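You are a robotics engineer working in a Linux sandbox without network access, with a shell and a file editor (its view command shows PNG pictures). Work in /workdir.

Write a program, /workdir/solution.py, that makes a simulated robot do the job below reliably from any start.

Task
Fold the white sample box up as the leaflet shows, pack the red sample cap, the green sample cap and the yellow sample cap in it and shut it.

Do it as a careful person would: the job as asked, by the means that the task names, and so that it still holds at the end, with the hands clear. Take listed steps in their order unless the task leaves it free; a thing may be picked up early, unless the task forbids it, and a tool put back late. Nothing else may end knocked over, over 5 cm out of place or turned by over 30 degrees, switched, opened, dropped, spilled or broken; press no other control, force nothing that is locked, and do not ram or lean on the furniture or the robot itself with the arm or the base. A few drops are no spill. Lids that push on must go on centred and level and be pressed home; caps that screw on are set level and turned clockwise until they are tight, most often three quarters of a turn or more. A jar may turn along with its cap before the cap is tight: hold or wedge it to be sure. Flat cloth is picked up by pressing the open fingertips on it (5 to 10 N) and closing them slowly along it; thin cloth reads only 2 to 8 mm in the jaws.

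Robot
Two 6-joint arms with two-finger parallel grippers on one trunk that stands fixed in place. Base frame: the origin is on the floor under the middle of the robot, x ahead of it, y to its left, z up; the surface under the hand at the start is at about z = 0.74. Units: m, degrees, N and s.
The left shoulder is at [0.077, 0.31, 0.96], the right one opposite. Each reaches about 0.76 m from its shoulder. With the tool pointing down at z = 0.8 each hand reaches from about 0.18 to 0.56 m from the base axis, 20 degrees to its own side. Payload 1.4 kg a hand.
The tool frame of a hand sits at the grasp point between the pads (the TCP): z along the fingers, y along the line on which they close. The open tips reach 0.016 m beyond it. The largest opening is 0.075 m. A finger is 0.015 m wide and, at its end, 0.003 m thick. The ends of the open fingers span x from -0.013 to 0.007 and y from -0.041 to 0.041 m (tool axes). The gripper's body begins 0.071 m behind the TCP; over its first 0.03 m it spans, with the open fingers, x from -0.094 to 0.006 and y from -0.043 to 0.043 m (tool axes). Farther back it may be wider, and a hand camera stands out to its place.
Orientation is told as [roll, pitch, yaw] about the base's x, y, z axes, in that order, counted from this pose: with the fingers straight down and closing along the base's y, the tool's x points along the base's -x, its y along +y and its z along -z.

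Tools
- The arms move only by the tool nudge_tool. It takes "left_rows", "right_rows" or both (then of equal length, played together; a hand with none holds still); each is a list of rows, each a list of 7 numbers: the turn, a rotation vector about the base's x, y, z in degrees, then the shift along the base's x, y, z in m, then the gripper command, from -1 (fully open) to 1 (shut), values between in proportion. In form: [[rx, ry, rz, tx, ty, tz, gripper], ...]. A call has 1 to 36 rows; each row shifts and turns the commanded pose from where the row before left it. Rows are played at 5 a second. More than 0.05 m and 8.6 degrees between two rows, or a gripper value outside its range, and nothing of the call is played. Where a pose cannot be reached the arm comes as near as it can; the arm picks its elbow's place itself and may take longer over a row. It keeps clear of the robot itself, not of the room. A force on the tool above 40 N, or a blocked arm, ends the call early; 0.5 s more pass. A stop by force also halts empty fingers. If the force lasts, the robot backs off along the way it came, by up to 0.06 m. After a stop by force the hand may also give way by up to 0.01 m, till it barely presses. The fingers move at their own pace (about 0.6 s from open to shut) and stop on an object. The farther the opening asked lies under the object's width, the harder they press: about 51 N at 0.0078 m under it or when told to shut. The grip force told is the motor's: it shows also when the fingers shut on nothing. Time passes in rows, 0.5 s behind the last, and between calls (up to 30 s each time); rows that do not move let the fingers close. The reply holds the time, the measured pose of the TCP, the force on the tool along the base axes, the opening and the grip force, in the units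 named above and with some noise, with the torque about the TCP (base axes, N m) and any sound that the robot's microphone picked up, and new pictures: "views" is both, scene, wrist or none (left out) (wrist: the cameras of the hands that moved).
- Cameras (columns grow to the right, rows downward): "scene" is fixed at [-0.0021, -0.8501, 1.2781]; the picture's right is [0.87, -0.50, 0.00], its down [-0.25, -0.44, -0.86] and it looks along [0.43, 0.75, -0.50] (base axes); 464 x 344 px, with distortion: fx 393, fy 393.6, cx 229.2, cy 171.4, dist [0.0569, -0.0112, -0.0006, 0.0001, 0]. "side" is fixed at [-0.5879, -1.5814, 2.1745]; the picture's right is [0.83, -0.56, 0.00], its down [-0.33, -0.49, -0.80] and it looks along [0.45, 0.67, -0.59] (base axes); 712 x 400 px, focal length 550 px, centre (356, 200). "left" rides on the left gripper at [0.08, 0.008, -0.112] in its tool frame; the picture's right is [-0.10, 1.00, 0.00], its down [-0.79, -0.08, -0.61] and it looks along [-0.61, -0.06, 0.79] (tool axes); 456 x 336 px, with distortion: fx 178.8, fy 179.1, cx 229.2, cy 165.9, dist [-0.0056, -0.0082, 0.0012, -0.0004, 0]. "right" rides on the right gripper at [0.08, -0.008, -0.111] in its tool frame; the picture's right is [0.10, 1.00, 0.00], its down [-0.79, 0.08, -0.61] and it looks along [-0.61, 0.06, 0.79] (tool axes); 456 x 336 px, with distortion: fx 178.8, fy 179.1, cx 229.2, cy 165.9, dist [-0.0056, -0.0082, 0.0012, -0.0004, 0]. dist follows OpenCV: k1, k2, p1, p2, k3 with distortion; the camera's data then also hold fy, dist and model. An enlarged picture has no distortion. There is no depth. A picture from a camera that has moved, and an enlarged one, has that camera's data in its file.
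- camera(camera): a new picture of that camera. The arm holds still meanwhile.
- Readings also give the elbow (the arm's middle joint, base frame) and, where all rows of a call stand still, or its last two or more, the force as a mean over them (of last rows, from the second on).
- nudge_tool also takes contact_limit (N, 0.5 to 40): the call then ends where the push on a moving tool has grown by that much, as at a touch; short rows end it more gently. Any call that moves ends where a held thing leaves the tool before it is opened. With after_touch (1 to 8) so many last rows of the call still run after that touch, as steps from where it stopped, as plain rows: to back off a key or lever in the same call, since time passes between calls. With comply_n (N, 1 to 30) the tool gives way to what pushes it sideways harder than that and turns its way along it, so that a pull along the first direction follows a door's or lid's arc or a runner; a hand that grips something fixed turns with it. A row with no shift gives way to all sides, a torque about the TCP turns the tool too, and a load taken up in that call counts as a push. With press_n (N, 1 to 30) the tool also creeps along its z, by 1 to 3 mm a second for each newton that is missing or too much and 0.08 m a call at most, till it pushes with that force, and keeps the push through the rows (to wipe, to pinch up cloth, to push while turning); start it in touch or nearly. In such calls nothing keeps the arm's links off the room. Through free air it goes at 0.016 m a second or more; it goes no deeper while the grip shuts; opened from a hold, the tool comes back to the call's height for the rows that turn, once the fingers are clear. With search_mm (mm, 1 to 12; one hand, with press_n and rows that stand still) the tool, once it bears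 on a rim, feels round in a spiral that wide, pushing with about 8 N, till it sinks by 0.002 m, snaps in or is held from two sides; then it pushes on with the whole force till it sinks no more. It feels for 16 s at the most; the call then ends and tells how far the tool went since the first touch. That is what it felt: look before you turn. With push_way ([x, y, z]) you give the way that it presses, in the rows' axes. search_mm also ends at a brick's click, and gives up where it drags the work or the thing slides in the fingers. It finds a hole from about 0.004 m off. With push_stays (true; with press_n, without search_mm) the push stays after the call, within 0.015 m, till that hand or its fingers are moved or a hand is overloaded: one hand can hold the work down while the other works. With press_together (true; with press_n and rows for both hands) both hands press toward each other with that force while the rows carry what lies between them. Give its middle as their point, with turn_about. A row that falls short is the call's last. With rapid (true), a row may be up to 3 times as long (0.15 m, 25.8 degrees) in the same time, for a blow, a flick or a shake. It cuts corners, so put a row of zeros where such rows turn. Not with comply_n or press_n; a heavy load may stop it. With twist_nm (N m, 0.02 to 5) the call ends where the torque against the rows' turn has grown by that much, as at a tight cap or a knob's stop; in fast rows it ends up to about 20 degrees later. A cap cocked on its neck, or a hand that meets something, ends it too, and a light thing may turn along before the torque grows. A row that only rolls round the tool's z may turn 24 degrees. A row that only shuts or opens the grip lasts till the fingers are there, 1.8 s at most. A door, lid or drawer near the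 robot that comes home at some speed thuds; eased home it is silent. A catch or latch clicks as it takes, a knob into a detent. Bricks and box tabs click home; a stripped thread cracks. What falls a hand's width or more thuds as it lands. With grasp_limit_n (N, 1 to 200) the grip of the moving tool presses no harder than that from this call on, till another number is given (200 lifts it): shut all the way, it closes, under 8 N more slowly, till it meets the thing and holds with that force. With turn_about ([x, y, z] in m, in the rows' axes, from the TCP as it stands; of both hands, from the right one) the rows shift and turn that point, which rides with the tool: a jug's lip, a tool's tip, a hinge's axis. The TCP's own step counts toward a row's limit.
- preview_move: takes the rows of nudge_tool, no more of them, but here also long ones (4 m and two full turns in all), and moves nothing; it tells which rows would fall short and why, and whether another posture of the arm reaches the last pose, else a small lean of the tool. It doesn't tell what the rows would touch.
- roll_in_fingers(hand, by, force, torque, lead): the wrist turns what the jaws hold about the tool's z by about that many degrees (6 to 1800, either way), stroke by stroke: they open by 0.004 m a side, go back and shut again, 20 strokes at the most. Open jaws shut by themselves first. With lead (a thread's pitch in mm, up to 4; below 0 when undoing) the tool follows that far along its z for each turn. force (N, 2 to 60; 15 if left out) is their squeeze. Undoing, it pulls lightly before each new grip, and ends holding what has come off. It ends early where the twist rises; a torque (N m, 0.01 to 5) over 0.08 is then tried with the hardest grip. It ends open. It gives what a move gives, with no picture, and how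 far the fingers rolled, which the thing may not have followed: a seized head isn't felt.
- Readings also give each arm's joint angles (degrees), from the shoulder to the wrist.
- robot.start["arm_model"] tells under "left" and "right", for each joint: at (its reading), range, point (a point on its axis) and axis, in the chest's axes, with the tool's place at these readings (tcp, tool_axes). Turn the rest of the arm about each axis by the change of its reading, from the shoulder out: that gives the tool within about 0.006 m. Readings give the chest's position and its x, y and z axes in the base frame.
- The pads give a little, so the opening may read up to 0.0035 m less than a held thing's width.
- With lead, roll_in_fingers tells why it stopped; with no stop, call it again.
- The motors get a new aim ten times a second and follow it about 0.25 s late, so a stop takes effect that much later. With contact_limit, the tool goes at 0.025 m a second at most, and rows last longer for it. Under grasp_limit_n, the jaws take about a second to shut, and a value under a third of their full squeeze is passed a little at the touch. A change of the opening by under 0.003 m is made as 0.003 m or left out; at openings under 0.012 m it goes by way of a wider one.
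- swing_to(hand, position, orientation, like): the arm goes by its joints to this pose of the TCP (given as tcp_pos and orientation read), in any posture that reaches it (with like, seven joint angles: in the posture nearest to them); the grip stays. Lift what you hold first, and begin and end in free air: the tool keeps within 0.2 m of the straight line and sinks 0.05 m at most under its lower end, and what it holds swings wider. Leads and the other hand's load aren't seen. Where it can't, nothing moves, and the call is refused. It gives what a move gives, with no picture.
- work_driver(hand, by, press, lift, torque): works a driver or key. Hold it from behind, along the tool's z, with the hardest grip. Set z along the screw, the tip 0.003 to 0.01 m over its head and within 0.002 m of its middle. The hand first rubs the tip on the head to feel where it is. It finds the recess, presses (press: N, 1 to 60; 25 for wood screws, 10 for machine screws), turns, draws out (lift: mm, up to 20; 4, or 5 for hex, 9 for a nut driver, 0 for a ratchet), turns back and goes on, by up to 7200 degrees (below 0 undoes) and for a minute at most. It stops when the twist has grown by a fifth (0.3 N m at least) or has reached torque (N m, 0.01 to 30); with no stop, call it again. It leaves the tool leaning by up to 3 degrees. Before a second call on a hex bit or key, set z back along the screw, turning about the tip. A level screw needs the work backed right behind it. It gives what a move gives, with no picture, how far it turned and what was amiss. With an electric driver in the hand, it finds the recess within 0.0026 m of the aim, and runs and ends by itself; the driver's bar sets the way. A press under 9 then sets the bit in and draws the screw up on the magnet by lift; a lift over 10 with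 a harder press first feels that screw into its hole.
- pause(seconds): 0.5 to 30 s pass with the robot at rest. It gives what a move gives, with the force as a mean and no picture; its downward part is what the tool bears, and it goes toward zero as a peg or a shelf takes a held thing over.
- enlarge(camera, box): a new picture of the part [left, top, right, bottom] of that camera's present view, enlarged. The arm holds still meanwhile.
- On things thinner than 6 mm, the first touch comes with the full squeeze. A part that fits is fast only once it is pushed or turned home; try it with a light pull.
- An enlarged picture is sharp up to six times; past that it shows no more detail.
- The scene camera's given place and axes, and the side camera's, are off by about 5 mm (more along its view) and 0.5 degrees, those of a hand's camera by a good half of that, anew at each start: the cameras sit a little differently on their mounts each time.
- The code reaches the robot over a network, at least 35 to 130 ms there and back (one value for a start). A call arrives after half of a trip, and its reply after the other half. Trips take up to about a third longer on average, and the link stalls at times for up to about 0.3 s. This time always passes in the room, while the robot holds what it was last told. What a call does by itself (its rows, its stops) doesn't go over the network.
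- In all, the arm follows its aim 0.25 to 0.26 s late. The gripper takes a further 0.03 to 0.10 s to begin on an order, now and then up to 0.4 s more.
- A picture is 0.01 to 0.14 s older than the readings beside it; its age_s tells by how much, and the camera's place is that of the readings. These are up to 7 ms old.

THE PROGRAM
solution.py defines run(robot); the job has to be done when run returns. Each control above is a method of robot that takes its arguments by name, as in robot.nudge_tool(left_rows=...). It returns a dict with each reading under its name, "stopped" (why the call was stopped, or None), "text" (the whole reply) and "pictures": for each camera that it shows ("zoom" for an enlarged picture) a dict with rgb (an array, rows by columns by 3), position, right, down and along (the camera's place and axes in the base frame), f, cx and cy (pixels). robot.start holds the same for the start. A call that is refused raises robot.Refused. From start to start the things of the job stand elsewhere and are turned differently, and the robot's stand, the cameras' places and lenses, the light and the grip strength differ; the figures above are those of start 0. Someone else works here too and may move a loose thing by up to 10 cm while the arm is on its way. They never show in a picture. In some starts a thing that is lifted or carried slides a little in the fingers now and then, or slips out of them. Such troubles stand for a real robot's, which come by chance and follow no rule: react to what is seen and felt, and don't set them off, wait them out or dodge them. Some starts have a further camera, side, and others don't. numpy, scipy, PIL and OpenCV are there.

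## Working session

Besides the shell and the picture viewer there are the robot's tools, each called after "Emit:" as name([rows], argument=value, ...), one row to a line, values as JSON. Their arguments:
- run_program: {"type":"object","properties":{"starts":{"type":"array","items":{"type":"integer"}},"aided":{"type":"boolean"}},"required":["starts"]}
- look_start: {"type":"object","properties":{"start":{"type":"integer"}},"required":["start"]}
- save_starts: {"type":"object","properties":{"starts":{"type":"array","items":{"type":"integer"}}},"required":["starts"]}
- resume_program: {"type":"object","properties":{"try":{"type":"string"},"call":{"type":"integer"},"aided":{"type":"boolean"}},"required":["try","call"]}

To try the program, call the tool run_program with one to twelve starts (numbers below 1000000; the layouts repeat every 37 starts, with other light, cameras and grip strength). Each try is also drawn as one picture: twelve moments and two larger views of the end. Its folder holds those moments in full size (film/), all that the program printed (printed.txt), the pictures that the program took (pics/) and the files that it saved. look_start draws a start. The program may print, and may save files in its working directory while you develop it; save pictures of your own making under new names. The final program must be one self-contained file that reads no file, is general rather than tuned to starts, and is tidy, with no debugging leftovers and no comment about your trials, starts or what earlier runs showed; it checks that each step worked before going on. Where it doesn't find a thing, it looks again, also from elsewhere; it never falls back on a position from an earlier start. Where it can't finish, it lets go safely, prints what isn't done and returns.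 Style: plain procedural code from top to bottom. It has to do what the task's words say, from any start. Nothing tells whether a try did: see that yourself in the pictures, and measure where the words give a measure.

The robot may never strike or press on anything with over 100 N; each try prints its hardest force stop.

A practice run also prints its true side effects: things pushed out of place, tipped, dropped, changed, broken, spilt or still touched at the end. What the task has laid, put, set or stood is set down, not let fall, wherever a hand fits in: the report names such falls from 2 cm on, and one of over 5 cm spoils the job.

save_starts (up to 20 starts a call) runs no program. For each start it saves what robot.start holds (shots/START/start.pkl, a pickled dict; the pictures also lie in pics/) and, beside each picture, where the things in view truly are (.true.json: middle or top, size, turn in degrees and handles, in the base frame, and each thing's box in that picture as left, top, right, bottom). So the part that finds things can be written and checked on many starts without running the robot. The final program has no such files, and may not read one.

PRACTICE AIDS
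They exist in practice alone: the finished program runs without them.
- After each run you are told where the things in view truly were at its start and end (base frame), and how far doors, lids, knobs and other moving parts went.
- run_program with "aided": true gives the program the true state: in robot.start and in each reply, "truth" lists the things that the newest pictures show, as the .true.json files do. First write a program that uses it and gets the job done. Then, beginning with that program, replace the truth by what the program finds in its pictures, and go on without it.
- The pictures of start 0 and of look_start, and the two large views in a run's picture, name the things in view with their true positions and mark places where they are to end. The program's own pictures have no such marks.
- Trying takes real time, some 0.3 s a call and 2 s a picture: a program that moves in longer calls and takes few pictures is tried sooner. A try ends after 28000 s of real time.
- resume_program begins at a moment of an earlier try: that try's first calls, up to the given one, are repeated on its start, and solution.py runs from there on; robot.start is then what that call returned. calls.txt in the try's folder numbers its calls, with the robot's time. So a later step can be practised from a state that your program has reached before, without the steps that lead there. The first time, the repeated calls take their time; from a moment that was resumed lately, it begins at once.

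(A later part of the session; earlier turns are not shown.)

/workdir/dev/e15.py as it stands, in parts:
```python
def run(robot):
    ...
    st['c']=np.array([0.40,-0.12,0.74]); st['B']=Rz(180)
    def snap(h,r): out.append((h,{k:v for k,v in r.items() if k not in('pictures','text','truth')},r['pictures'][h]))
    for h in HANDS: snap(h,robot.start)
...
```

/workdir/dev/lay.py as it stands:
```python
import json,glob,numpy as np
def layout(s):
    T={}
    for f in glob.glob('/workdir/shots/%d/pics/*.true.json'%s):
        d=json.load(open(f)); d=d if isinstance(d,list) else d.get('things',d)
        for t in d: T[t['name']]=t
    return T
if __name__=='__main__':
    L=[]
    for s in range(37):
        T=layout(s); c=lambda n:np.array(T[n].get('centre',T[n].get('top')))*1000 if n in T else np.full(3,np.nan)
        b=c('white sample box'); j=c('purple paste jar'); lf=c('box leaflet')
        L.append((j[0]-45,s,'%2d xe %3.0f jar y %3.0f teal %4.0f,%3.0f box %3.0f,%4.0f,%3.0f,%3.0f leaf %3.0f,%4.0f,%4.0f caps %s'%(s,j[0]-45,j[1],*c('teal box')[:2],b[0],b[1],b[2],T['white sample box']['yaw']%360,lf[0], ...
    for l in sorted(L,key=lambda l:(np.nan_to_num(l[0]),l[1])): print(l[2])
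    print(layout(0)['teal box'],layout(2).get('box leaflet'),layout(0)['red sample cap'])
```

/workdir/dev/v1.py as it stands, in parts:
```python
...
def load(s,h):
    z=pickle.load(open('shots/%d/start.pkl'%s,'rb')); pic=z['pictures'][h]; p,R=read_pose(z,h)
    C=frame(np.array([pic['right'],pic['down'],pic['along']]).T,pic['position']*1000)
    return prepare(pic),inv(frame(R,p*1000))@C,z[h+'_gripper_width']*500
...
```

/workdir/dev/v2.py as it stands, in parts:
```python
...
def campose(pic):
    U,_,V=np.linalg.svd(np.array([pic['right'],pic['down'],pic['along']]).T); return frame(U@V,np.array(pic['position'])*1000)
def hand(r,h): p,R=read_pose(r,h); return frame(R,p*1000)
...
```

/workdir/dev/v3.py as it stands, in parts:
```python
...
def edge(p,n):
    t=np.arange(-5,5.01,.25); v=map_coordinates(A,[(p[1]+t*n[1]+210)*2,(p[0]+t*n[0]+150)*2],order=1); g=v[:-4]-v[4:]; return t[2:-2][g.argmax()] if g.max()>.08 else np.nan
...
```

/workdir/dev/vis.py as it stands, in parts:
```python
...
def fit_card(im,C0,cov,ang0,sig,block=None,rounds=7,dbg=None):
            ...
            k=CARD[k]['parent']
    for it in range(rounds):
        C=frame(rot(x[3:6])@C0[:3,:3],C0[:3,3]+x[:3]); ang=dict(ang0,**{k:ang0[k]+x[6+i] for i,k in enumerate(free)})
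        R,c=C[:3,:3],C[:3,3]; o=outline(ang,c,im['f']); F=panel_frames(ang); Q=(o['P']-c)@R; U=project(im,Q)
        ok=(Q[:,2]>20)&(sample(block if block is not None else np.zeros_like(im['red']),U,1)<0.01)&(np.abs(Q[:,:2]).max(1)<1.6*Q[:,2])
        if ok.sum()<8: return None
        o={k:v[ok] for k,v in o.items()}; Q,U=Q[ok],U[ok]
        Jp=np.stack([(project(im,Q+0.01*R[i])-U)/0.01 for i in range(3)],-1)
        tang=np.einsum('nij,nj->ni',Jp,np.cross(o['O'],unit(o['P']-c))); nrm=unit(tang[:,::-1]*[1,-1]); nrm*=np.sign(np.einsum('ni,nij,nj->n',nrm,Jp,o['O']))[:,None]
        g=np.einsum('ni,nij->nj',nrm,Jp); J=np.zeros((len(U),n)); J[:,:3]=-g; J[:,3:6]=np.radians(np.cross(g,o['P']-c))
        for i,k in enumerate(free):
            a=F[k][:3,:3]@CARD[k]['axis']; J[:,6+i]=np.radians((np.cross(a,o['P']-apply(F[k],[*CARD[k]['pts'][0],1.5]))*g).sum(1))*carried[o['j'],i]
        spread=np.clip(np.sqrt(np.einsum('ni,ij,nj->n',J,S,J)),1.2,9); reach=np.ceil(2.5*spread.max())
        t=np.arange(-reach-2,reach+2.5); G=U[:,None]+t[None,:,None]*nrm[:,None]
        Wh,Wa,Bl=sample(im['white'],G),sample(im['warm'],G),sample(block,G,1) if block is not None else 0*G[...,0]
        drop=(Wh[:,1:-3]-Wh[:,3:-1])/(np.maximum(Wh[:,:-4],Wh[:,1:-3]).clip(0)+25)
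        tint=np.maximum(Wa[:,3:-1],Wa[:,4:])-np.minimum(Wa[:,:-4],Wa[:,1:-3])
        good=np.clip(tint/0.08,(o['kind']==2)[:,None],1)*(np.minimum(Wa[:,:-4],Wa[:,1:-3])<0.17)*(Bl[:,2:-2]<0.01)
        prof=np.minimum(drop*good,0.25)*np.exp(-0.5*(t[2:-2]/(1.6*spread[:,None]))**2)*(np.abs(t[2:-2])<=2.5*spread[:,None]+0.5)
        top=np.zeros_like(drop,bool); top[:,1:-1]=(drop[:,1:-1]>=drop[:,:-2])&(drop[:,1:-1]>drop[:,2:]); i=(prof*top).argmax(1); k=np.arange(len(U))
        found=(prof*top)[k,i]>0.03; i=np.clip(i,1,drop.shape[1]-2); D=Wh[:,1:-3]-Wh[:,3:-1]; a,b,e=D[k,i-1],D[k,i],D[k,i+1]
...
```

```bash
mkdir -p /workdir/src; cd /workdir; cat > src/a_base.py <<'EOF'
"""Fold the mailer box as its leaflet shows, pack the three sample caps and shut the lid.

Lengths are in mm, angles in degrees and forces in N. The box frame has its origin under the middle of the box's
floor, y toward the lid and z up. The hand cameras fit a hinged model of the card to each picture; that gives the
box's place, its fold angles and the errors of the arms' readings. The arms are soft, so a wanted force is made by
commanding the pose that the joints' springs need for it.
"""
from collections import namedtuple
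from types import SimpleNamespace

import cv2
import numpy as np
from numpy.linalg import inv, norm
from scipy.spatial.transform import Rotation

HANDS = ('left', 'right')
X, Y, Z = np.eye(3)
TIP = 16 * Z
TABLE_Z = 740
POINTING_DOWN = np.diag([-1., 1, -1])
JOINTS = [0, 1, 3, 4, 5, 6]
STIFFNESS = np.array([80, 80, 80, 10, 10, 10]) * 1000.
CAP_RADIUS, CAP_HEIGHT = 29, 26
COLOURS = ('red', 'green', 'yellow')

S = SimpleNamespace()


class Mishap(Exception):
    """A move went wrong; the step can be tried again."""


class Failed(Exception):
    """The job can't be finished."""


# ---------------------------------------------------------------- geometry

def rot(v):
    return Rotation.from_rotvec(np.radians(np.asarray(v, float))).as_matrix()


def rotvec(R):
    return np.degrees(Rotation.from_matrix(R[:3, :3]).as_rotvec())


def frame(R=np.eye(3), p=(0, 0, 0)):
    T = np.eye(4)
    T[:3, :3], T[:3, 3] = R, p
    return T


def twist(x):
    return frame(rot(x[3:6]), x[:3])


def turn_about(point, v):
    R = rot(v)
    return frame(R, point - R @ point)


def flat_frame(x, y, yaw, z=TABLE_Z):
    return frame(rot(yaw * Z), (x, y, z))


def apply(T, P):
    return np.asarray(P, float) @ T[:3, :3].T + T[:3, 3]


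def vec(x=0, y=0, z=0):
    return np.array([x, y, z], float)


def unit(v):
    return v / np.maximum(norm(v, axis=-1, keepdims=True), 1e-9)


def cos_sin(a):
    return np.cos(np.radians(a)), np.sin(np.radians(a))


def wrap(a):
    return (a + 180) % 360 - 180


def other(h):
    return 'left' if h == 'right' else 'right'


# ---------------------------------------------------------------- the arms and their errors

def read_pose(h):
    R = Rotation.from_euler('xyz', S.reading[h + '_orientation'], degrees=True).as_matrix()
    return frame(R @ POINTING_DOWN, np.array(S.reading[h + '_tcp_pos']) * 1000)


def read_joints(h):
    return np.array(S.reading[h + '_joint angles'])[JOINTS]


def opening(h):
    return S.reading[h + '_gripper_width'] * 1000


def nearest_rotation(A):
    U, _, V = np.linalg.svd(A)
    return U @ V


def arm_model(start, h):
    m = start['arm_model'][h]
    chest = frame(nearest_rotation(np.array(start['chest axes']).T), np.array(start['chest position']) * 1000)
    tool = chest @ frame(nearest_rotation(np.array(m['tool_axes']).T), np.array(m['tcp']) * 1000)
    return SimpleNamespace(at=np.array(m['at'])[JOINTS], range=np.array(m['range'])[JOINTS], tool=tool,
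                           points=apply(chest, np.array(m['point'])[JOINTS] * 1000),
                           axes=unit(np.array(m['axis'])[JOINTS] @ chest[:3, :3].T))


def forward(h, q):
    """The tool's pose, and a point and the axis of each joint."""
    m = S.arm[h]
    T, points, axes = np.eye(4), np.zeros((6, 3)), np.zeros((6, 3))
    for i, R in enumerate(rot(m.axes * (q - m.at)[:, None])):
        points[i], axes[i] = apply(T, m.points[i]), T[:3, :3] @ m.axes[i]
        T = T @ frame(R, m.points[i] - R @ m.points[i])
    return T @ m.tool, points, axes


def inverse(h, T):
    """Joint angles for a pose, and by how much they miss it."""
    m = S.arm[h]
    d = T[:3, 3] - m.points[0]
    q = np.array([np.degrees(np.arctan2(d[1], d[0])) * m.axes[0, 2], 45, 85, 40, 90, 0])
    for _ in range(50):
        now, points, axes = forward(h, q)
        e = np.r_[T[:3, 3] - now[:3, 3], 200 * np.radians(rotvec(T @ inv(now)))]
        if norm(e) < 0.05:
            break
        J = np.c_[np.cross(axes, now[:3, 3] - points), 200 * axes].T
        dq = np.degrees(np.linalg.solve(J.T @ J + 10 * np.eye(6), J.T @ e))
        q = np.clip(q + dq * min(1, 20 / np.abs(dq).max()), *m.range.T)
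    return q, norm(e)


# The estimate holds the box's x, y, yaw and z, and for each arm: joint offsets, joint scale errors, the error of
# its base, and what is left over at the hand in its present posture.
ARM_PART = {'left': slice(4, 28), 'right': slice(28, 52)}
ARM_SPREAD = np.array([1, 1, 1.5, 2, 2, 3] + [0.5] * 6 + [2.5, 2.5, 2.5, 0.4, 1, 0.3] + [1.2] * 3 + [0.4] * 3)


def box_frame(x=None):
    return flat_frame(*(S.estimate if x is None else x)[:4])


def true_pose(h, T, q, x=None):
    e = (S.estimate if x is None else x)[ARM_PART[h]]
    base = frame(p=S.arm[h].points[0])
    return (base @ twist(e[12:18]) @ inv(base) @ forward(h, q + e[:6] + e[6:12] * np.radians(q))[0]
            @ inv(forward(h, q)[0]) @ T @ twist(e[18:]))


def hand_in_box(h):
    return inv(box_frame()) @ true_pose(h, read_pose(h), read_joints(h))


def where(h, at=TIP):
    return apply(hand_in_box(h), at)


def hand_parts(w):
    """Convex parts of a hand in its tool frame: the fingers, then the body."""
    tip = [(7, 0, 16), (-6, 0, 16), (7, 3, 16), (-6, 3, 16)]
    middle = [(7, 0, -12), (7, 8, -12), (-32, 0, -12), (-32, 8, -12)]
    root = [(7, 0, -64), (7, 29, -64), (-96, 0, -55), (-96, 12, -55)]
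    fingers = [(np.array(p, float) + w / 2 * Y) * [1, s, 1] for p in (tip + middle, middle + root) for s in (1, -1)]
    return fingers + [np.array([(x, y, z) for x in (8, -96) for y in (-46, 46) for z in (-60, -150)], float)]


CAMERA_BODY = np.array([(x, y, z) for x in (68, 110) for y in (-24, 24) for z in (-102, -140)], float)

EOF
cat > src/b_move.py <<'EOF'
# ---------------------------------------------------------------- motion

# An aim puts the tool's point `at` on P with the orientation R (box frame), the jaws at w, pushing with F.
Aim = namedtuple('Aim', 'P R w F at', defaults=(0, vec(), TIP))


def pointing(camera, *leans):
    """Fingers down with the camera toward that azimuth of the box; then the body leans toward (x, y), pair by pair."""
    R = rot((camera + 180) * Z) @ POINTING_DOWN
    for x, y in leans:
        R = rot((-y, x, 0)) @ R
    return R


def fingertip(R, toward, w):
    """The tip of the finger that lies toward the given direction."""
    return TIP + np.sign(R[:, 1] @ toward) * w / 2 * Y


def shifted(a, d):
    return a._replace(P=a.P + d, F=vec())


def wanted_pose(a):
    return box_frame() @ frame(a.R, a.P - a.R @ a.at)


def in_reach(h, a):
    q, miss = inverse(h, wanted_pose(a))
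    return miss < 1 and q[2] > 32 and np.abs(q[:, None] - S.arm[h].range).min() > 4


def eased(h, a, also=(), most=30):
    """The aim's orientation, leant toward the shoulder as far as the reach asks."""
    d = unit((apply(inv(box_frame()), S.arm[h].points[0]) - a.P) * [1, 1, 0])
    for lean in np.arange(0, most + 1, 3):
        R = rot(lean * np.cross(Z, d)) @ a.R
        if all(in_reach(h, a._replace(P=P, R=R)) for P in (a.P, *also)):
            break
    return R


def command(h, a):
    """The pose to command for an aim, and the jaws' opening."""
    B, T = box_frame(), wanted_pose(a)
    q, _ = inverse(h, T)
    T = T @ inv(true_pose(h, T, q)) @ T
    now, points, axes = forward(h, q)
    give = np.cross(axes, apply(now, a.at) - points) @ B[:3, :3] @ a.F / STIFFNESS
    T = forward(h, q + np.degrees(give))[0] @ inv(now) @ T
    return frame(p=S.bias[h][:3]) @ turn_about(apply(T, a.at), S.bias[h][3:]) @ T, a.w


def call(name, **arguments):
    try:
        reply = getattr(S.robot, name)(**arguments)
    except S.robot.Refused as refusal:
        raise Mishap(str(refusal))
    if 'left_tcp_pos' in reply:
        S.reading = reply
    S.clicks += sum(str(v).count('click') for k, v in reply.items() if 'sound' in k or 'heard' in k)
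    return reply


def steps_to(h, goals, step, turn):
    out, last = [], S.sent[h][0]
    for T, w in goals:
        d, v = T[:3, 3] - last[:3, 3], rotvec(T @ inv(last))
        n = max(1, int(np.ceil(max(norm(d) / step, norm(v) / turn) - 1e-6)))
        out += [(frame(rot(v * i / n) @ last[:3, :3], last[:3, 3] + d * i / n), w) for i in range(1, n + 1)]
        last = T
    return out


def play(goals, step=20, turn=8, wait=0, **options):
    """Send commanded poses as rows, the hands in step with each other."""
    paths = {h: steps_to(h, G, step, turn) for h, G in goals.items()}
    n = max(map(len, paths.values())) + wait
    for first in range(0, n, 36):
        rows = {}
        for h, path in paths.items():
            rows[h + '_rows'] = []
            for i in range(first, min(n, first + 36)):
                (T, w), last = path[min(i, len(path) - 1)], S.sent[h][0]
                row = *rotvec(T @ inv(last)), *(T - last)[:3, 3] / 1000, np.clip(1 - w / 37.5, -1, 1)
                rows[h + '_rows'].append([float(v) for v in row])
                S.sent[h] = T, w
        reply = call('nudge_tool', **rows, **options)
        if reply.get('stopped'):
            for h in paths:
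                S.sent[h] = read_pose(h), S.sent[h][1]
            raise Mishap(reply['stopped'])


def move(h, *aims, steady=True, **options):
    """Move one hand through its aims. A hand that holds the box down answers the push, and the box follows it."""
    goals, o = {h: [command(h, a) for a in aims]}, other(h)
    if S.holding[o] and steady:
        goals[o] = [holding_command(o, -0.8 * aims[-1].F)]
    play(goals, **options)
    if S.holding[o]:
        now = apply(box_frame(), where(o))
        S.estimate[:2] += (now - S.held_at)[:2]
        S.held_at = now


def learn(h, a, gain=1., most=60):
    """Take the hand's lag behind an aim into its later commands."""
    T, B = hand_in_box(h), box_frame()[:3, :3]
    e = a.P - apply(T, a.at)
    S.bias[h] = S.bias[h] + gain * np.r_[B @ e, B @ rotvec(a.R @ T[:3, :3].T)]
    S.bias[h][:3] *= min(1, most / max(norm(S.bias[h][:3]), 1e-6))
    S.bias[h][3:] = np.clip(S.bias[h][3:], -12, 12)
    return norm(e)


def forget(h):
    S.bias[h] = np.zeros(6)


def settle(h, a, times=2, step=15):
    for i in range(times):
        move(h, a, step=step, wait=1)
        miss = learn(h, a, 0.7 if i else 1)
        if miss > 25:
            raise Mishap('the %s hand is held up' % h)
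        if miss < 1.5:
            break


def trace(h, aims, gain=0.7, most=40, step=15, limit=28, **options):
    for a in aims:
        move(h, a, step=step, turn=5, wait=1, **options)
        if learn(h, a, gain, most) > limit:
            raise Mishap('the %s hand is held up' % h)


def lowest(T):
    return apply(T, np.vstack(hand_parts(40) + [CAMERA_BODY]))[:, 2].min() - S.estimate[3]


def travel(h, a, clear=75):
    """Go through free air by the joints, with the hand kept above everything on the table."""
    forget(h)
    start, (goal, w) = S.sent[h][0], command(h, a)
    q0, q1 = inverse(h, start)[0], inverse(h, goal)[0]
    n = int(max(np.abs(q1 - q0).max() / 7, norm((goal - start)[:3, 3]) / 35)) + 1
    path = [start]
    for t in np.arange(1, n) / n:
        path.append(frame(forward(h, q0 + t * (q1 - q0))[0][:3, :3], start[:3, 3] + t * (goal - start)[:3, 3]))
    path = [frame(p=max(0, clear - lowest(T)) * Z) @ T for T in path + [goal]]
    play({h: [(T, w) for T in path + [goal]]}, step=40, turn=8.4, wait=1)


def from_table(P, R):
    """An aim given in the robot's base frame, with heights above the table."""
    B = inv(box_frame())
    return Aim(apply(B, P + S.estimate[3] * Z), B[:3, :3] @ R)


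def park(h, clear=75):
    release(h)
    a = from_table(vec(280, 380 if h == 'left' else -380, 200), POINTING_DOWN)
    if norm(where(h) - a.P) > 30:
        travel(h, a._replace(w=75), clear)


def holding_command(h, side=vec()):
    a = S.holding[h]
    rest = command(h, a._replace(F=vec()))[0]
    for share in np.arange(1, 0.3, -0.05):
        out = command(h, a._replace(F=side * [1, 1, 0] + share * a.F))
        if norm((out[0] - rest)[:3, 3]) < 115:
            break
    return out


def hold(h, P, R, force=18):
    """Press the card down on the table with the shut fingertips."""
    if S.holding[h] and norm(S.holding[h].P - P) < 1:
        return
    release(h)
    a = Aim(P, eased(h, Aim(P, R), [P + 70 * Z]), F=-force * Z)
    travel(h, shifted(a, 70 * Z))
    look(h)
    move(h, shifted(a, 8 * Z), step=25)
    move(h, a._replace(F=-2 * Z), step=4, wait=1)
    S.holding[h] = a
    play({h: [holding_command(h)]}, step=25, wait=1)
    S.held_at = apply(box_frame(), where(h))


def release(h):
    a, S.holding[h] = S.holding[h], None
    if a:
        move(h, shifted(a, 0), shifted(a, 85 * Z), step=25)


def back_off():
    """Stop pushing, let go, and lift both hands straight up."""
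    S.holding = dict.fromkeys(HANDS)
    for h in HANDS:
        T, w = read_pose(h), opening(h)
        if w > 1 and S.reading[h + '_grasp_force'] > 3:
            w = min(75, w + 18)
        forget(h)
        try:
            play({h: [(T, w)]}, step=30, wait=3, grasp_limit_n=200)
            play({h: [(frame(p=max(0, 120 - lowest(T)) * Z) @ T, w)]}, step=15)
        except Mishap as trouble:
            print('While backing off:', trouble)

EOF
cat > src/c_see.py <<'EOF'
# ---------------------------------------------------------------- the card

def panel(parent, corners, folds, cuts=()):
    """A convex panel of the flat card; its first edge is its hinge. `cuts` are further edges: start, end, outward."""
    V = np.array(corners, float)
    E = np.roll(V, -1, 0) - V
    N = unit(E[:, ::-1] * [1, -1])
    N *= np.sign(((V - V.mean(0)) * N).sum(1))[:, None]
    edges = [(V[i], E[i], N[i], i in folds) for i in range(len(V))]
    edges += [(np.array(a), np.subtract(b, a), n, False) for a, b, n in cuts]
    rim = []
    for start, e, n, fold in edges:
        k = max(1, int(norm(e) / 5))
        rim += [(*(start + e * (j + 0.5) / k), *n, fold) for j in range(k)]
    return SimpleNamespace(parent=parent, corners=V, normals=N, offsets=(V * N).sum(1), rim=np.array(rim),
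                           axis=np.cross(vec(*-N[0]), Z), hinge=vec(*V[0], 1.5))


def band(parent, half, y0, y1, folds, end=None, cuts=()):
    return panel(parent, [(-half, y0), (half, y0), (end or half, y1), (-(end or half), y1)], folds, cuts)


def card_model():
    slots = [((x, -84.5 + 2.4 * s), (x + 36, -84.5 + 2.4 * s), (0, -s)) for x in (-65.5, 29.5) for s in (1, -1)]
    tabs = [((x, -200), (x + 34, -200), (0, -1)) for x in (-64, 30)]
    card = {'floor': band(None, 86.4, -91.6, 91.6, (0, 1, 2, 3), cuts=slots),
            'front': band('floor', 88, -91.6, -142.6, (0, 2)),
            'top': band('front', 83.5, -142.6, -149.6, (0, 2)),
            'inner': band('top', 83.5, -149.6, -197, (0,), 82, tabs),
            'back': band('floor', 87, 91.6, 142.6, (0, 2)),
            'lid': band('back', 82, 142.6, 316, (0, 1, 2, 3)),
            'flap': band('lid', 77, 316, 359, (0,), 66)}
    inner = card['inner']
    inner.rim = inner.rim[(inner.rim[:, 1] != -197) | (np.abs(np.abs(inner.rim[:, 0]) - 47) > 19)]
    for s in (1, -1):
        def ear(t, end):
            corners = [(89.7, 88.2), (136.1, 88.2), (136.1, 127), (126, end), (89.7, end)]
            return panel(('side', s), np.multiply(corners, (s, t)), (0,))
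        wing = [(82, 146), (82, 309), (125.5, 292), (125.5, 196.5), (116, 175), (103, 159), (93, 151.5)]
        side = [(86.4, -88.2), (86.4, 88.2), (138, 88.2), (138, -88.2)]
        card['side', s] = panel('floor', np.multiply(side, (s, 1)), (0, 1, 3))
        card['ear', s, -1], card['ear', s, 1] = ear(-1, 147), ear(1, 145.5)
        card['wing', s] = panel('lid', np.multiply(wing, (s, 1)), (0,))
    return card


CARD = card_model()
PANELS = list(CARD)
HINGES = PANELS[1:]


def carried_by(name):
    """The panel and all that hang on it."""
    return [name] + [k for n in HINGES if CARD[n].parent == name for k in carried_by(n)]


def panel_frames(angles):
    F = {'floor': np.eye(4)}
    for n in HINGES:
        F[n] = F[CARD[n].parent] @ turn_about(CARD[n].hinge, CARD[n].axis * angles[n])
    return F


def card_corners(angles):
    F = panel_frames(angles)
    return [apply(F[n], np.c_[p.corners, np.full(len(p.corners), 1.5)]) for n, p in CARD.items()]


def first_hit(F, eye, P, own, grow):
    """How far along the rays from the eye to P (1 at P) another panel is met."""
    nearest = np.full(len(P), np.inf)
    for j, (n, p) in enumerate(CARD.items()):
        e, D = apply(inv(F[n]), eye), (P - eye) @ F[n][:3, :3]
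        t = (1.5 - e[2]) / np.where(np.abs(D[:, 2]) < 1e-6, 1e-6, D[:, 2])
        inside = ((e[:2] + t[:, None] * D[:, :2]) @ p.normals.T < p.offsets + grow).all(1)
        nearest = np.where(inside & (t > 0) & (own != j), np.minimum(nearest, t), nearest)
    return nearest


def outline(view, C, angles, leave_out=()):
    """Points on the rims of the white faces that a camera at C sees against the table or a brown cut edge."""
    F, eye, rows = panel_frames(angles), C[:3, 3], []
    for j, (n, p) in enumerate(CARD.items()):
        if n not in leave_out:
            e, k = apply(inv(F[n]), eye), len(p.rim)
            up = np.sign(e[2] - 1.5)
            P, N = np.c_[p.rim[:, :2], np.full(k, 1.5 + 1.5 * up)], np.c_[p.rim[:, 2:4], np.zeros(k)]
            out = unit(np.cross(np.cross(N, Z), e - P))
            out *= np.sign((out * N).sum(1))[:, None]
            rows.append(np.c_[apply(F[n], P), apply(F[n], P - 2 * up * Z), out @ F[n][:3, :3].T, np.full(k, j),
                              p.rim[:, 4], -3 * up * out[:, 2], 45 * (out * N).sum(1)])
    A = np.vstack(rows)
    Q = apply(inv(C), A[:, :3])
    A = A[(Q[:, 2] > 20) & (np.abs(Q[:, :2]).max(1) < 1.6 * Q[:, 2]) & (sample(view.hidden, project(view, Q), 1) < 0.01)]
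    P, middle, out, (own, fold, cut_width, face_width) = A[:, :3], A[:, 3:6], A[:, 6:9], A[:, 9:].T
    far = norm(P - eye, axis=1)
    pixel = far / view.f
    seen = (first_hit(F, eye, P, own, 1) > 1 - 2.5 / far) & (face_width > 3 * pixel)
    free = np.isinf(first_hit(F, eye, P + 3 * out * pixel[:, None], own, 1))
    cut = (fold == 0) & (cut_width > 1.2 * pixel) & (first_hit(F, eye, middle, own, 0.3) > 1 - 1 / far)
    ok = seen & (free | cut)
    P, out = P[ok], out[ok]
    Q = apply(inv(C), P)
    U = project(view, Q)
    D = np.stack([(project(view, Q + 0.01 * r) - U) / 0.01 for r in C[:3, :3]], -1)
    across = unit(np.einsum('nij,nj->ni', D, np.cross(out, P - eye))[:, ::-1] * [1, -1])
    across *= np.sign(np.einsum('ni,nij,nj->n', across, D, out))[:, None]
    return SimpleNamespace(P=P, U=U, across=across, gradient=np.einsum('ni,nij->nj', across, D), frames=F,
                           panel=own[ok].astype(int), noise=np.hypot(0.6, (0.5 + 0.5 * fold[ok]) / pixel[ok]))


# ---------------------------------------------------------------- pictures

def project(view, Q):
    z = np.maximum(Q[..., 2], 1e-6)
    x, y = np.clip(Q[..., 0] / z, -1.9, 1.9), np.clip(Q[..., 1] / z, -1.9, 1.9)
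    k1, k2, p1, p2, k3 = view.dist
    r = x * x + y * y
    k = 1 + r * (k1 + r * (k2 + r * k3))
    return np.stack([view.f * (x * k + 2 * p1 * x * y + p2 * (r + 2 * x * x)) + view.cx,
                     view.fy * (y * k + p1 * (r + 2 * y * y) + 2 * p2 * x * y) + view.cy], -1)


def sample(image, U, outside=0):
    V = U.reshape(-1, 2).astype(np.float32)
    grid = np.vstack([V, np.zeros((1000 - len(V) % 1000, 2), np.float32)]).reshape(-1, 1000, 2)
    values = cv2.remap(image.astype(np.float32), grid, None, cv2.INTER_LINEAR, borderValue=outside)
    return values.ravel()[:len(V)].reshape(U.shape[:-1])


def peak_shift(profile, i):
    k = np.arange(len(i))
    i = np.clip(i, 1, profile.shape[1] - 2)
    a, b, c = profile[k, i - 1], profile[k, i], profile[k, i + 1]
    return np.clip(0.5 * (a - c) / np.minimum(a - 2 * b + c, -1e-6), -1, 1)


def make_view(h, picture):
    """A picture split into what tells white card from brown table, with the robot's own parts masked."""
    rgb = cv2.GaussianBlur(picture['rgb'].astype(np.float32), (0, 0), 0.6)
    R, G, B = rgb.transpose(2, 0, 1)
    warm, off = (R - B) / (R + B + 20), np.abs(G - (R + B) / 2)
    brown = (warm > 0.19) & (warm < 0.6) & (off < 0.2 * (R - B))
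    ratio = np.median(B[brown] / R[brown]) if brown.sum() > 500 else 0.45
    view = SimpleNamespace(h=h, T=read_pose(h), q=read_joints(h), w=opening(h), rgb=rgb, warm=warm, brown=brown,
                           white=B - ratio * R, pale=(np.abs(warm - 0.02) < 0.14) & (off < 0.08 * G + 4) & (G > 85),
                           f=picture['f'], fy=picture.get('fy', picture['f']), cx=picture['cx'], cy=picture['cy'],
                           dist=picture.get('dist', np.zeros(5)))
    if h not in S.mount:
        axes = nearest_rotation(np.array([picture[k] for k in ('right', 'down', 'along')]).T)
        S.mount[h] = inv(view.T) @ frame(axes, np.array(picture['position']) * 1000)
    if view.w > 50 and len(S.mounts_seen[h]) < 5:
        S.mounts_seen[h].append(fit_mount(view))
        places, weights = zip(*S.mounts_seen[h])
        S.mount[h][:3, 3] = np.average(places, 0, np.array(weights) ** 8 + 1e-9)
    o = other(h)
    T, points, _ = forward(o, read_joints(o))
    cube = 40 * np.array([(x, y, z) for x in (1, -1) for y in (1, -1) for z in (1, -1)])
    wrist = apply(T, (-44, 0, -150))
    links = [np.vstack([a + cube, b + cube]) for a, b in ((wrist, points[3]), (points[3], points[2]))]
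    theirs = [apply(T, P) for P in hand_parts(opening(o)) + [CAMERA_BODY]] + links
    mask = np.zeros(R.shape, np.uint8)
    for P in hand_parts(view.w) + [apply(inv(view.T), P) for P in theirs]:
        Q = apply(inv(S.mount[h]), P)
        Q = Q[Q[:, 2] > 3]
        if len(Q) > 2:
            cv2.fillConvexPoly(mask, cv2.convexHull(project(view, Q).round().astype(np.int32)), 1)
    view.hidden = cv2.dilate(mask, np.ones((5, 5), np.uint8)).astype(np.float32)
    return view


def take_view(h):
    return make_view(h, call('camera', camera=h)['pictures'][h])


def camera_pose(view, x=None):
    return true_pose(view.h, view.T, view.q, x) @ S.mount[view.h]


def fit_mount(view):
    """Where the camera truly sits on its hand, from the outline of the open fingers; and how well that fits."""
    zi, zo = np.arange(14, -21, -3.), np.arange(14, -29, -3.)
    inner = np.c_[np.interp(-zi, [-14, -8, 20], [-7, -13, -38.4]), np.interp(-zi, [-14, 0, 20], [0.3, 0.6, 1.8]), zi]
    outer = np.c_[6 + 0 * zo, np.interp(-zo, [-14, -8, 11, 28], [2.8, 4, 7.3, 14.3]), zo]
    P = np.vstack([inner, outer, (6, 1.2, 14.9)]) + view.w / 2 * Y
    along = np.array([(0.68, 0, 0.73)] * len(zi) + [(0, -0.25, 0.97)] * len(zo) + [Y])
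    out = np.array([-Y] * len(zi) + [Y] * len(zo) + [Z])
    P, along, out = [np.vstack([A, A * [1, -1, 1]]) for A in (P, along, out)]
    M, x = S.mount[view.h], vec()

    def pixels(x, P):
        return project(view, apply(inv(M), P) - x)

    for reach in (10, 7, 4, 3, 3):
        U, t = pixels(x, P), np.arange(-reach, reach + 0.1, 0.5)
        n = unit((pixels(x, P + along) - U)[:, ::-1] * [1, -1])
        n *= np.sign(((pixels(x, P + out) - U) * n).sum(1))[:, None]
        deep, inside, outside = [sample(view.rgb[..., 0], U[:, None] + (t + d)[:, None] * n[:, None])
                                 for d in (-2, -0.8, 0.8)]
        rise = (outside - inside) * (deep < 115)
        r = t[rise.argmax(1)] + 0.5 * peak_shift(rise, rise.argmax(1))
        J, d = np.stack([((pixels(x + e, P) - U) * n).sum(1) for e in np.eye(3)], 1), vec()
        for scale in (0.5, 0.3, 0.2, 0.15):
            w = np.clip(rise.max(1) / 25, 0, 1) ** 2 / (1 + ((r - J @ d) / (scale * reach)) ** 2)
            d = np.linalg.solve(J.T @ (J * w[:, None]) + 0.01 * np.eye(3), J.T @ (w * r) - 0.01 * x)
        x = x + d
    return apply(M, x), (np.abs(r - J @ d) < 0.7).mean()


def find_edges(view, o, spread):
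    """For each outline point: how far across the outline a step from white to brown lies, and how clear it is."""
    t = np.arange(-np.ceil(2.5 * spread.max()) - 2, np.ceil(2.5 * spread.max()) + 2.5)
    G = o.U[:, None] + t[:, None] * o.across[:, None]
    white, warm, t = sample(view.white, G), sample(view.warm, G), t[2:-2]
    drop, inside = white[:, 1:-3] - white[:, 3:-1], np.minimum(warm[:, :-4], warm[:, 1:-3])
    tint = np.clip((np.maximum(warm[:, 3:-1], warm[:, 4:]) - inside) / 0.08, 0, 1)
    clear = np.clip(5 * drop / (np.maximum(white[:, :-4], white[:, 1:-3]).clip(0) + 25), 0, 1) * tint
    clear *= (inside < 0.17) & (sample(view.hidden, G, 1)[:, 2:-2] < 0.01) & (np.abs(t) <= 2.5 * spread[:, None] + 0.5)
    clear[:, 1:-1] *= (drop[:, 1:-1] >= drop[:, :-2]) & (drop[:, 1:-1] > drop[:, 2:])
    clear[:, [0, -1]] = 0
    i = (clear * np.exp(-0.5 * (t / (1.6 * spread[:, None])) ** 2)).argmax(1)
    return t[i] + peak_shift(drop, i), clear[np.arange(len(i)), i]


def fit_card(view, C0, cov, angles0, doubt, leave_out=()):
    """Refine the camera's pose in the box frame, and the doubtful hinge angles, on the card's edges."""
    free = [n for n in HINGES if doubt[n] > 0 and n not in leave_out]
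    moves = np.array([[p in carried_by(n) for n in free] for p in PANELS], float)
    prior = np.diag([0.] * 6 + [doubt[n] ** -2. for n in free])
    prior[:6, :6] = inv(cov)
    x, unsure = np.zeros(len(prior)), inv(prior)
    fit = SimpleNamespace(C=C0, angles=angles0, hits=0, share=0)
    for turn in range(10):
        o = outline(view, fit.C, fit.angles, leave_out)
        if len(o.P) < 10:
            return SimpleNamespace(hits=0, share=0)
        swings = [np.cross(o.frames[n][:3, :3] @ CARD[n].axis, o.P - apply(o.frames[n], CARD[n].hinge)) for n in free]
        J = np.column_stack([-o.gradient, np.radians(np.cross(o.gradient, o.P - fit.C[:3, 3]))]
                            + [np.radians((s * o.gradient).sum(1)) * moves[o.panel, i] for i, s in enumerate(swings)])
        spread = np.clip(np.sqrt(np.einsum('ni,ij,nj->n', J, unsure, J)), 1.2, 9)
        r, clear = find_edges(view, o, spread)
        d = np.zeros(len(x))
        for scale in (1, 0.7, 0.5, 0.35, 0.35):
            w = clear / (6 * o.noise ** 2) / (1 + ((r - J @ d) / np.maximum(scale * spread, 1.5 * o.noise)) ** 2) ** 2
            post = inv(J.T @ (J * w[:, None]) + prior)
            d = post @ (J.T @ (w * r) - prior @ x)
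        x, unsure = x + d, 0.25 * unsure + post
        hit = (clear > 0.15) & (np.abs(r - J @ d) < 2.2 * o.noise)
        fit = SimpleNamespace(C=frame(rot(x[3:6]) @ C0[:3, :3], C0[:3, 3] + x[:3]), shift=x[:6], cov=post[:6, :6],
                              angles={**angles0, **{n: angles0[n] + a for n, a in zip(free, x[6:])}},
                              doubt=dict(zip(free, np.sqrt(np.diag(post))[6:])), hits=hit.sum(), share=hit.mean(),
                              hit=hit, outline=o)
        if turn >= 3 and np.abs(J @ d).max() < 0.3 and spread.max() < 2.5:
            break
    return fit


def scan_hinge(view, C, name, leave_out):
    """The angle of a hinge, out of all it may have, that fits the picture best."""
    angles = np.arange(*S.unknown[name], 2.5)
    scores = -np.minimum(((angles - S.angle[name]) / 12) ** 2, 3)
    for i, a in enumerate(angles):
        o = outline(view, C, {**S.angle, name: a}, leave_out)
        if len(o.P):
            r, clear = find_edges(view, o, np.full(len(o.P), 1.4))
            scores[i] += (np.minimum(2 * clear, 1) * np.exp(-0.5 * (r / (o.noise + 1)) ** 2) - 0.35).sum()
    rivals = scores[np.abs(angles - angles[scores.argmax()]) > 15]
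    return angles[scores.argmax()], scores.max() - (rivals.max() if len(rivals) else -np.inf)


def expect(name, angle, doubt=3, anywhere=None):
    """Note what a hinge should have come to; `anywhere` is the range in which to search for it."""
    S.angle[name], S.doubt[name] = angle, doubt
    if anywhere:
        S.unknown[name] = anywhere


def may_have_moved(mm, degrees):
    S.cov[:3, :3] += np.diag([mm, mm, degrees]) ** 2


def predicted_camera(view):
    """The camera's pose in the box frame, how it depends on the estimate, and the estimate's covariance."""
    part = ARM_PART[view.h]
    rest = np.arange(part.stop - 6, part.stop)
    x, cov = S.estimate.copy(), S.cov.copy()
    x[rest], cov[rest], cov[:, rest] = 0, 0, 0
    cov[rest, rest] = ARM_SPREAD[-6:] ** 2
    C, H = inv(box_frame(x)) @ camera_pose(view, x), np.zeros((6, len(x)))
    for i in [0, 1, 2, 3, *range(part.start, part.stop)]:
        y = x + 0.05 * np.eye(len(x))[i]
        D = inv(box_frame(y)) @ camera_pose(view, y)
        H[:, i] = np.r_[(D - C)[:3, 3], rotvec(D @ inv(C))] / 0.05
    return C, H, x, cov


def fits(fit):
    return fit.hits >= 30 and fit.share > 0.62


def absorb(view):
    """Update the box, the hinges and the arm's errors from a view. False if the card isn't where it was expected."""
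    C, H, x, cov = predicted_camera(view)
    V = H @ cov @ H.T

    def unknown():
        return [k for n in S.unknown for k in carried_by(n)]

    fit = fit_card(view, C, V, S.angle, S.doubt, unknown())
    if not fits(fit):
        return False
    if S.unknown:
        for name in [n for n in HINGES if n in S.unknown]:
            others = [k for n in S.unknown if n != name for k in carried_by(n)]
            if name not in others:
                angle, margin = scan_hinge(view, fit.C, name, others)
                if margin > 3.5:
                    expect(name, angle)
                    del S.unknown[name]
        again = fit_card(view, C, V, S.angle, S.doubt, unknown())
        fit = again if fits(again) else fit
    gain = cov @ H.T @ inv(V)
    S.estimate, S.cov = x + gain @ fit.shift, cov + gain @ (fit.cov - V) @ gain.T
    S.angle = dict(fit.angles)
    S.doubt.update({n: max(d, 1.) for n, d in fit.doubt.items()})
    for h in HANDS:
        if S.holding[h]:
            S.held_at = apply(box_frame(), where(h))
    return True


GRID_X, GRID_Y, CELL = np.arange(60, 900, 5.), np.arange(-850, 600, 5.), 5.
GRID = np.stack(np.meshgrid(GRID_X, GRID_Y, indexing='ij'), -1)


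def from_above(view, image):
    """A picture laid on the table's plane; zero where the view shows nothing of it."""
    Q = apply(inv(camera_pose(view)), np.dstack([GRID, np.full(GRID.shape[:2], S.estimate[3])]))
    U = project(view, Q)
    good = (Q[..., 2] > 20) & (np.abs(Q[..., :2]).max(-1) < 1.6 * Q[..., 2]) & (norm(Q, axis=-1) < 720)
    return sample(image, U) * good * (sample(view.hidden, U, 1) < 0.01)


def draw(polygons, origin, shape):
    mask = np.zeros(shape, np.uint8)
    for P in polygons:
        cv2.fillConvexPoly(mask, ((P[:, :2] - origin)[:, ::-1] / CELL * 16).round().astype(np.int32), 1, shift=4)
    return mask


def grown(mask, mm):
    return cv2.distanceTransform((mask == 0).astype(np.uint8), cv2.DIST_L2, 5) * CELL <= mm


def search(view, yaws):
    """Look for the box anywhere in a view, by its shape against the table, and take the place that fits best."""
    seen = from_above(view, view.pale * 1. - view.brown).astype(np.float32)
    seen = np.pad(seen, 80)
    eye = apply(inv(box_frame()), camera_pose(view)[:3, 3])
    shadow = [eye + (P - eye) * eye[2] / np.maximum(eye[2] - P[:, 2:], 0.4 * eye[2]) for P in card_corners(S.angle)]
    found = []
    for yaw in yaws:
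        inside = draw([P @ rot(yaw * Z).T for P in shadow], -400, (161, 161)) > 0
        shape = 0.25 * inside + 0.75 * (inside & grown(~inside, 25)) - (grown(inside, 25) & ~inside)
        score = cv2.matchTemplate(seen, shape.astype(np.float32), cv2.TM_CCORR)
        found.append((score.max(), *GRID[np.unravel_index(score.argmax(), score.shape)], yaw))
    before, tried = (S.estimate.copy(), S.cov.copy()), []
    S.cov[:3], S.cov[:, :3] = 0, 0
    may_have_moved(12, 3)
    for _, *place in sorted(found, reverse=True):
        if len(tried) < 4 and all(abs(wrap(place[2] - t[2][2])) > 12 for t in tried):
            S.estimate[:3] = place
            C, H, _, cov = predicted_camera(view)
            fit = fit_card(view, C, H @ cov @ H.T, S.angle, S.doubt, [k for n in S.unknown for k in carried_by(n)])
            tried.append((fits(fit), fit.hits * fit.share, place))
    good, score, S.estimate[:3] = max(tried)
    if good and score > 60 and absorb(view):
        return True
    S.estimate, S.cov = before
    return False


def look(h):
    """See the box with one hand's camera; search for it if it has been moved."""
    view = take_view(h)
    may_have_moved(3, 1)
    for wider in range(2):
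        if absorb(view):
            return view
        may_have_moved(12, 4)
    if search(view, S.estimate[2] + np.arange(-40, 41, 5)):
        raise Mishap('the box has moved')
    raise Mishap('the %s camera does not see the box where it was' % h)


def colour_mask(view, colour):
    R, G, B = view.rgb.transpose(2, 0, 1)
    mask = {'red': (R > 40) & (R - G > 0.42 * R) & (np.abs(G - B) < 0.22 * (R - B)),
            'green': (G > 25) & (G - R > 0.3 * G) & (G - B > 0.2 * G),
            'yellow': (R > 50) & (G - B > 0.52 * R) & (G > 0.66 * R) & (G < 1.1 * R)}[colour]
    return cv2.morphologyEx((mask & (view.hidden == 0)).astype(np.uint8), cv2.MORPH_CLOSE, np.ones((3, 3), np.uint8))


def find_cap(view, colour):
    """The middle of an upright cap of that colour on the table, from the rays that graze it, and how much is seen."""
    C, best = camera_pose(view), (None, 0)
    K = np.array([[view.f, 0, view.cx], [0, view.fy, view.cy], [0, 0, 1]])
    covered = cv2.dilate(view.hidden, np.ones((5, 5), np.uint8))
    for contour in cv2.findContours(colour_mask(view, colour), cv2.RETR_EXTERNAL, cv2.CHAIN_APPROX_NONE)[0]:
        U = contour[:, 0].astype(float)
        U = U[(sample(covered, U + 2, 1) + sample(covered, U - 2, 1)) < 0.01]
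        if len(U) < 20:
            continue
        rays = np.c_[cv2.undistortPoints(U[:, None], K, np.array(view.dist, float))[:, 0], np.ones(len(U))] @ C[:3, :3].T
        if rays[:, 2].max() > -0.2:
            continue
        low, high = [(C[:3, 3] + rays * (S.estimate[3] + z - C[2, 3]) / rays[:, 2:])[:, :2] for z in (1, CAP_HEIGHT)]
        middle = (low + high).mean(0) / 2
        pixel = norm(vec(*middle, S.estimate[3]) - C[:3, 3]) / view.f
        for scale in (20, 20, 12, 8, 5, 3, 2, 2, 2, 2):
            t = np.clip(((middle - low) * (high - low)).sum(1) / (((high - low) ** 2).sum(1) + 1e-6), 0, 1)
            d = low + t[:, None] * (high - low) - middle
            r, n = norm(d, axis=1) - CAP_RADIUS + 0.5 * pixel, unit(d)
            w = 1 / (1 + (r / scale) ** 2) ** 2
            middle = middle + np.linalg.solve(n.T @ (n * w[:, None]) + 0.5 * np.eye(2), n.T @ (w * r))
        near = np.abs(r) < 1.5 + 1.2 * pixel
        share = len(np.unique(np.arctan2(*n[near].T) // (np.pi / 12))) / 24
        if near.mean() > 0.45 and pixel < 4.2 and middle[0] > S.edge and share > best[1]:
            best = middle, share
    return best

EOF
cat > src/z_run.py <<'EOF'
def begin(robot):
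    S.__dict__.clear()
    S.robot, S.reading, S.clicks = robot, robot.start, 0
    S.arm = {h: arm_model(robot.start, h) for h in HANDS}
    S.sent = {h: (read_pose(h), 75) for h in HANDS}
    S.bias = {h: np.zeros(6) for h in HANDS}
    S.holding, S.held_at = dict.fromkeys(HANDS), None
    S.mount, S.mounts_seen = {}, {h: [] for h in HANDS}
    S.estimate = np.r_[400, 0, 180, TABLE_Z, np.zeros(48)].astype(float)
    S.cov = np.diag(np.r_[100, 100, 30, 6, ARM_SPREAD, ARM_SPREAD] ** 2)
    S.angle, S.doubt, S.unknown = dict.fromkeys(HINGES, 0.), dict.fromkeys(HINGES, 0.), {}
    S.edge, S.table, S.caps = 0, None, {}
EOF
cat > dev/v5.py <<'EOF'
import sys,pickle,time,types; sys.path.insert(0,'dev')
from lay import layout
exec(''.join(open('src/%s.py'%f).read() for f in('a_base','b_move','c_see','z_run')))
for s in range(37):
    z=pickle.load(open('shots/%d/start.pkl'%s,'rb')); begin(types.SimpleNamespace(start=z)); T=layout(s); t0=time.time()
    V=[make_view(h,z['pictures'][h]) for h in('right','left')]
    ok=search(V[0],np.arange(0,360,5)); ok2=absorb(V[1]) if ok else None; b=T['white sample box']; S.edge=150
    caps=[]
    for c in COLOURS:
        for v in V:
            m,sh=find_cap(v,c); caps.append('   -   ' if m is None else '%3.0f/%.1f'%(norm(m-np.array(T[c+' sample cap']['centre'][:2])*1000),sh))
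    print(s,ok,ok2,(S.estimate[:2]-np.array(b['centre'][:2])*1000).round(0),round(wrap(S.estimate[2]-b['yaw']),1),round(S.estimate[3]),*caps,'%.1fs'%(time.time()-t0))
EOF
python3 dev/v5.py
```

```text
0 True True [-3.  2.] -0.3 739   4/0.8   7/1.0   4/0.7   7/0.6   3/0.8    -    0.4s
1 True True [-4. -6.] -2.1 742   3/1.0   3/1.0   9/0.6  15/0.6 407/0.3    -    0.4s
2 True True [ 2. -2.] -1.2 741   9/1.0   8/1.0  11/0.6  14/0.6  10/0.6  12/0.7 0.4s
3 True True [ 3. -4.] -1.6 744  13/1.0  12/0.9  15/0.6  16/0.6  10/0.7   9/0.7 0.4s
4 True True [-9.  2.] 0.0 737   6/1.0   7/1.0 772/0.2 505/0.4    -       -    0.4s
5 True True [-19.  -1.] -4.5 739  12/1.0   4/1.0  25/0.3  16/0.9  18/0.3   9/0.5 0.4s
6 True True [-6.  5.] 0.9 738   9/1.0   9/0.9   9/0.6   8/0.6    -      5/0.6 0.3s
7 True True [0. 0.] -0.2 741   3/1.0   3/0.7   5/0.5   9/0.6    -      9/0.5 0.4s
8 True True [-1. -6.] -1.4 740    -     14/0.9 444/0.3 668/0.3  12/0.8  12/1.0 0.4s
9 True True [-6.  0.] -1.3 739   0/1.0   1/1.0   4/0.5   6/0.8    -      9/0.5 0.4s
10 True True [-1.  0.] -2.2 742  14/1.0   9/1.0  20/0.7  17/0.6  18/0.6  16/0.6 0.4s
11 True True [4. 1.] 0.6 743   5/0.5   4/1.0  11/0.5  10/0.4    -     12/0.4 0.4s
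12 True True [-3.  4.] 0.1 740   5/1.0   2/1.0   8/0.7   3/1.0 382/0.1   5/0.5 0.4s
13 True True [-11.   8.] -2.9 736  20/0.6  15/1.0  15/0.8   9/0.6  15/0.8   7/0.7 0.4s
14 True True [-4. -0.] 0.6 737   7/1.0   8/1.0 250/0.7   6/0.5    -      6/0.6 0.5s
15 True True [ 3. -1.] -1.0 743   6/1.0   5/0.9   8/0.7  10/0.6   6/1.0   9/0.7 0.4s
16 True True [  0. -17.] -1.2 744  18/0.8  19/1.0 297/0.0  26/0.5    -       -    0.4s
17 True True [-12.   6.] -3.4 740  15/1.0  10/1.0  17/0.8  12/0.6  29/0.5  15/0.5 0.4s
18 True True [3. 3.] -0.2 739   8/1.0   8/1.0   9/0.5   8/0.9    -     11/0.8 0.4s
19 True True [ 3. -0.] 1.3 742    -       -      1/0.8   7/0.7    -      3/0.5 0.4s
20 True True [-4.  4.] -0.2 738   4/1.0   2/1.0   9/1.0 536/0.5   6/1.0   1/0.8 0.5s
21 True True [-14.   2.] -2.0 737   1/1.0   3/0.9    -      5/0.5   7/0.6   5/0.9 0.4s
22 True True [10.  5.] 1.0 740   7/1.0   6/1.0  12/0.5    -      7/0.5    -    0.4s
23 True True [-0.  1.] 0.1 739   3/1.0   4/1.0   4/0.5   6/0.6    -       -    0.5s
24 True True [ 1. -3.] -1.1 741   8/1.0   7/1.0   9/0.7  13/0.6 418/0.4  15/0.5 0.4s
25 True True [-4.  1.] -2.5 741  21/1.0  11/1.0 340/0.4  15/0.5    -       -    0.4s
26 True True [-2. 10.] 1.3 738  15/0.8    -    272/0.2  11/0.9    -       -    0.4s
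27 True True [-3.  1.] 0.6 739   2/0.4   2/0.5   3/0.7   3/0.6    -      1/0.5 0.4s
28 True True [-1.  2.] -0.4 737   2/1.0   1/1.0   2/0.7 330/0.9   4/1.0   7/0.6 0.4s
29 True True [-1. -0.] 0.4 739   3/1.0    -      2/0.6   6/0.5   3/0.8   7/0.6 0.4s
30 True True [-2. -2.] -0.5 743   4/1.0   4/0.5   4/0.6   3/0.8    -       -    0.4s
31 True True [-15. -10.] -5.1 741  36/1.0  25/0.4    -     21/0.8    -     32/0.9 0.4s
32 True True [2. 2.] 0.8 740   2/0.3   4/1.0   0/0.7   2/0.5   2/0.6   2/0.7 0.4s
33 True True [ 7. -1.] -1.1 745  11/1.0  13/1.0  14/0.9  19/0.6 391/0.3  17/0.6 0.4s
34 True True [3. 1.] -1.4 742  11/1.0  10/1.0  11/1.0  15/0.7  12/0.9  13/1.0 0.4s
35 True True [-9.  1.] -2.4 737   1/1.0   3/1.0   8/0.8   5/0.7   9/0.9   7/0.8 0.4s
36 True True [0. 5.] 0.8 738   3/1.0   2/1.0   9/1.0 553/0.2   3/0.7   1/0.6 0.4s
```

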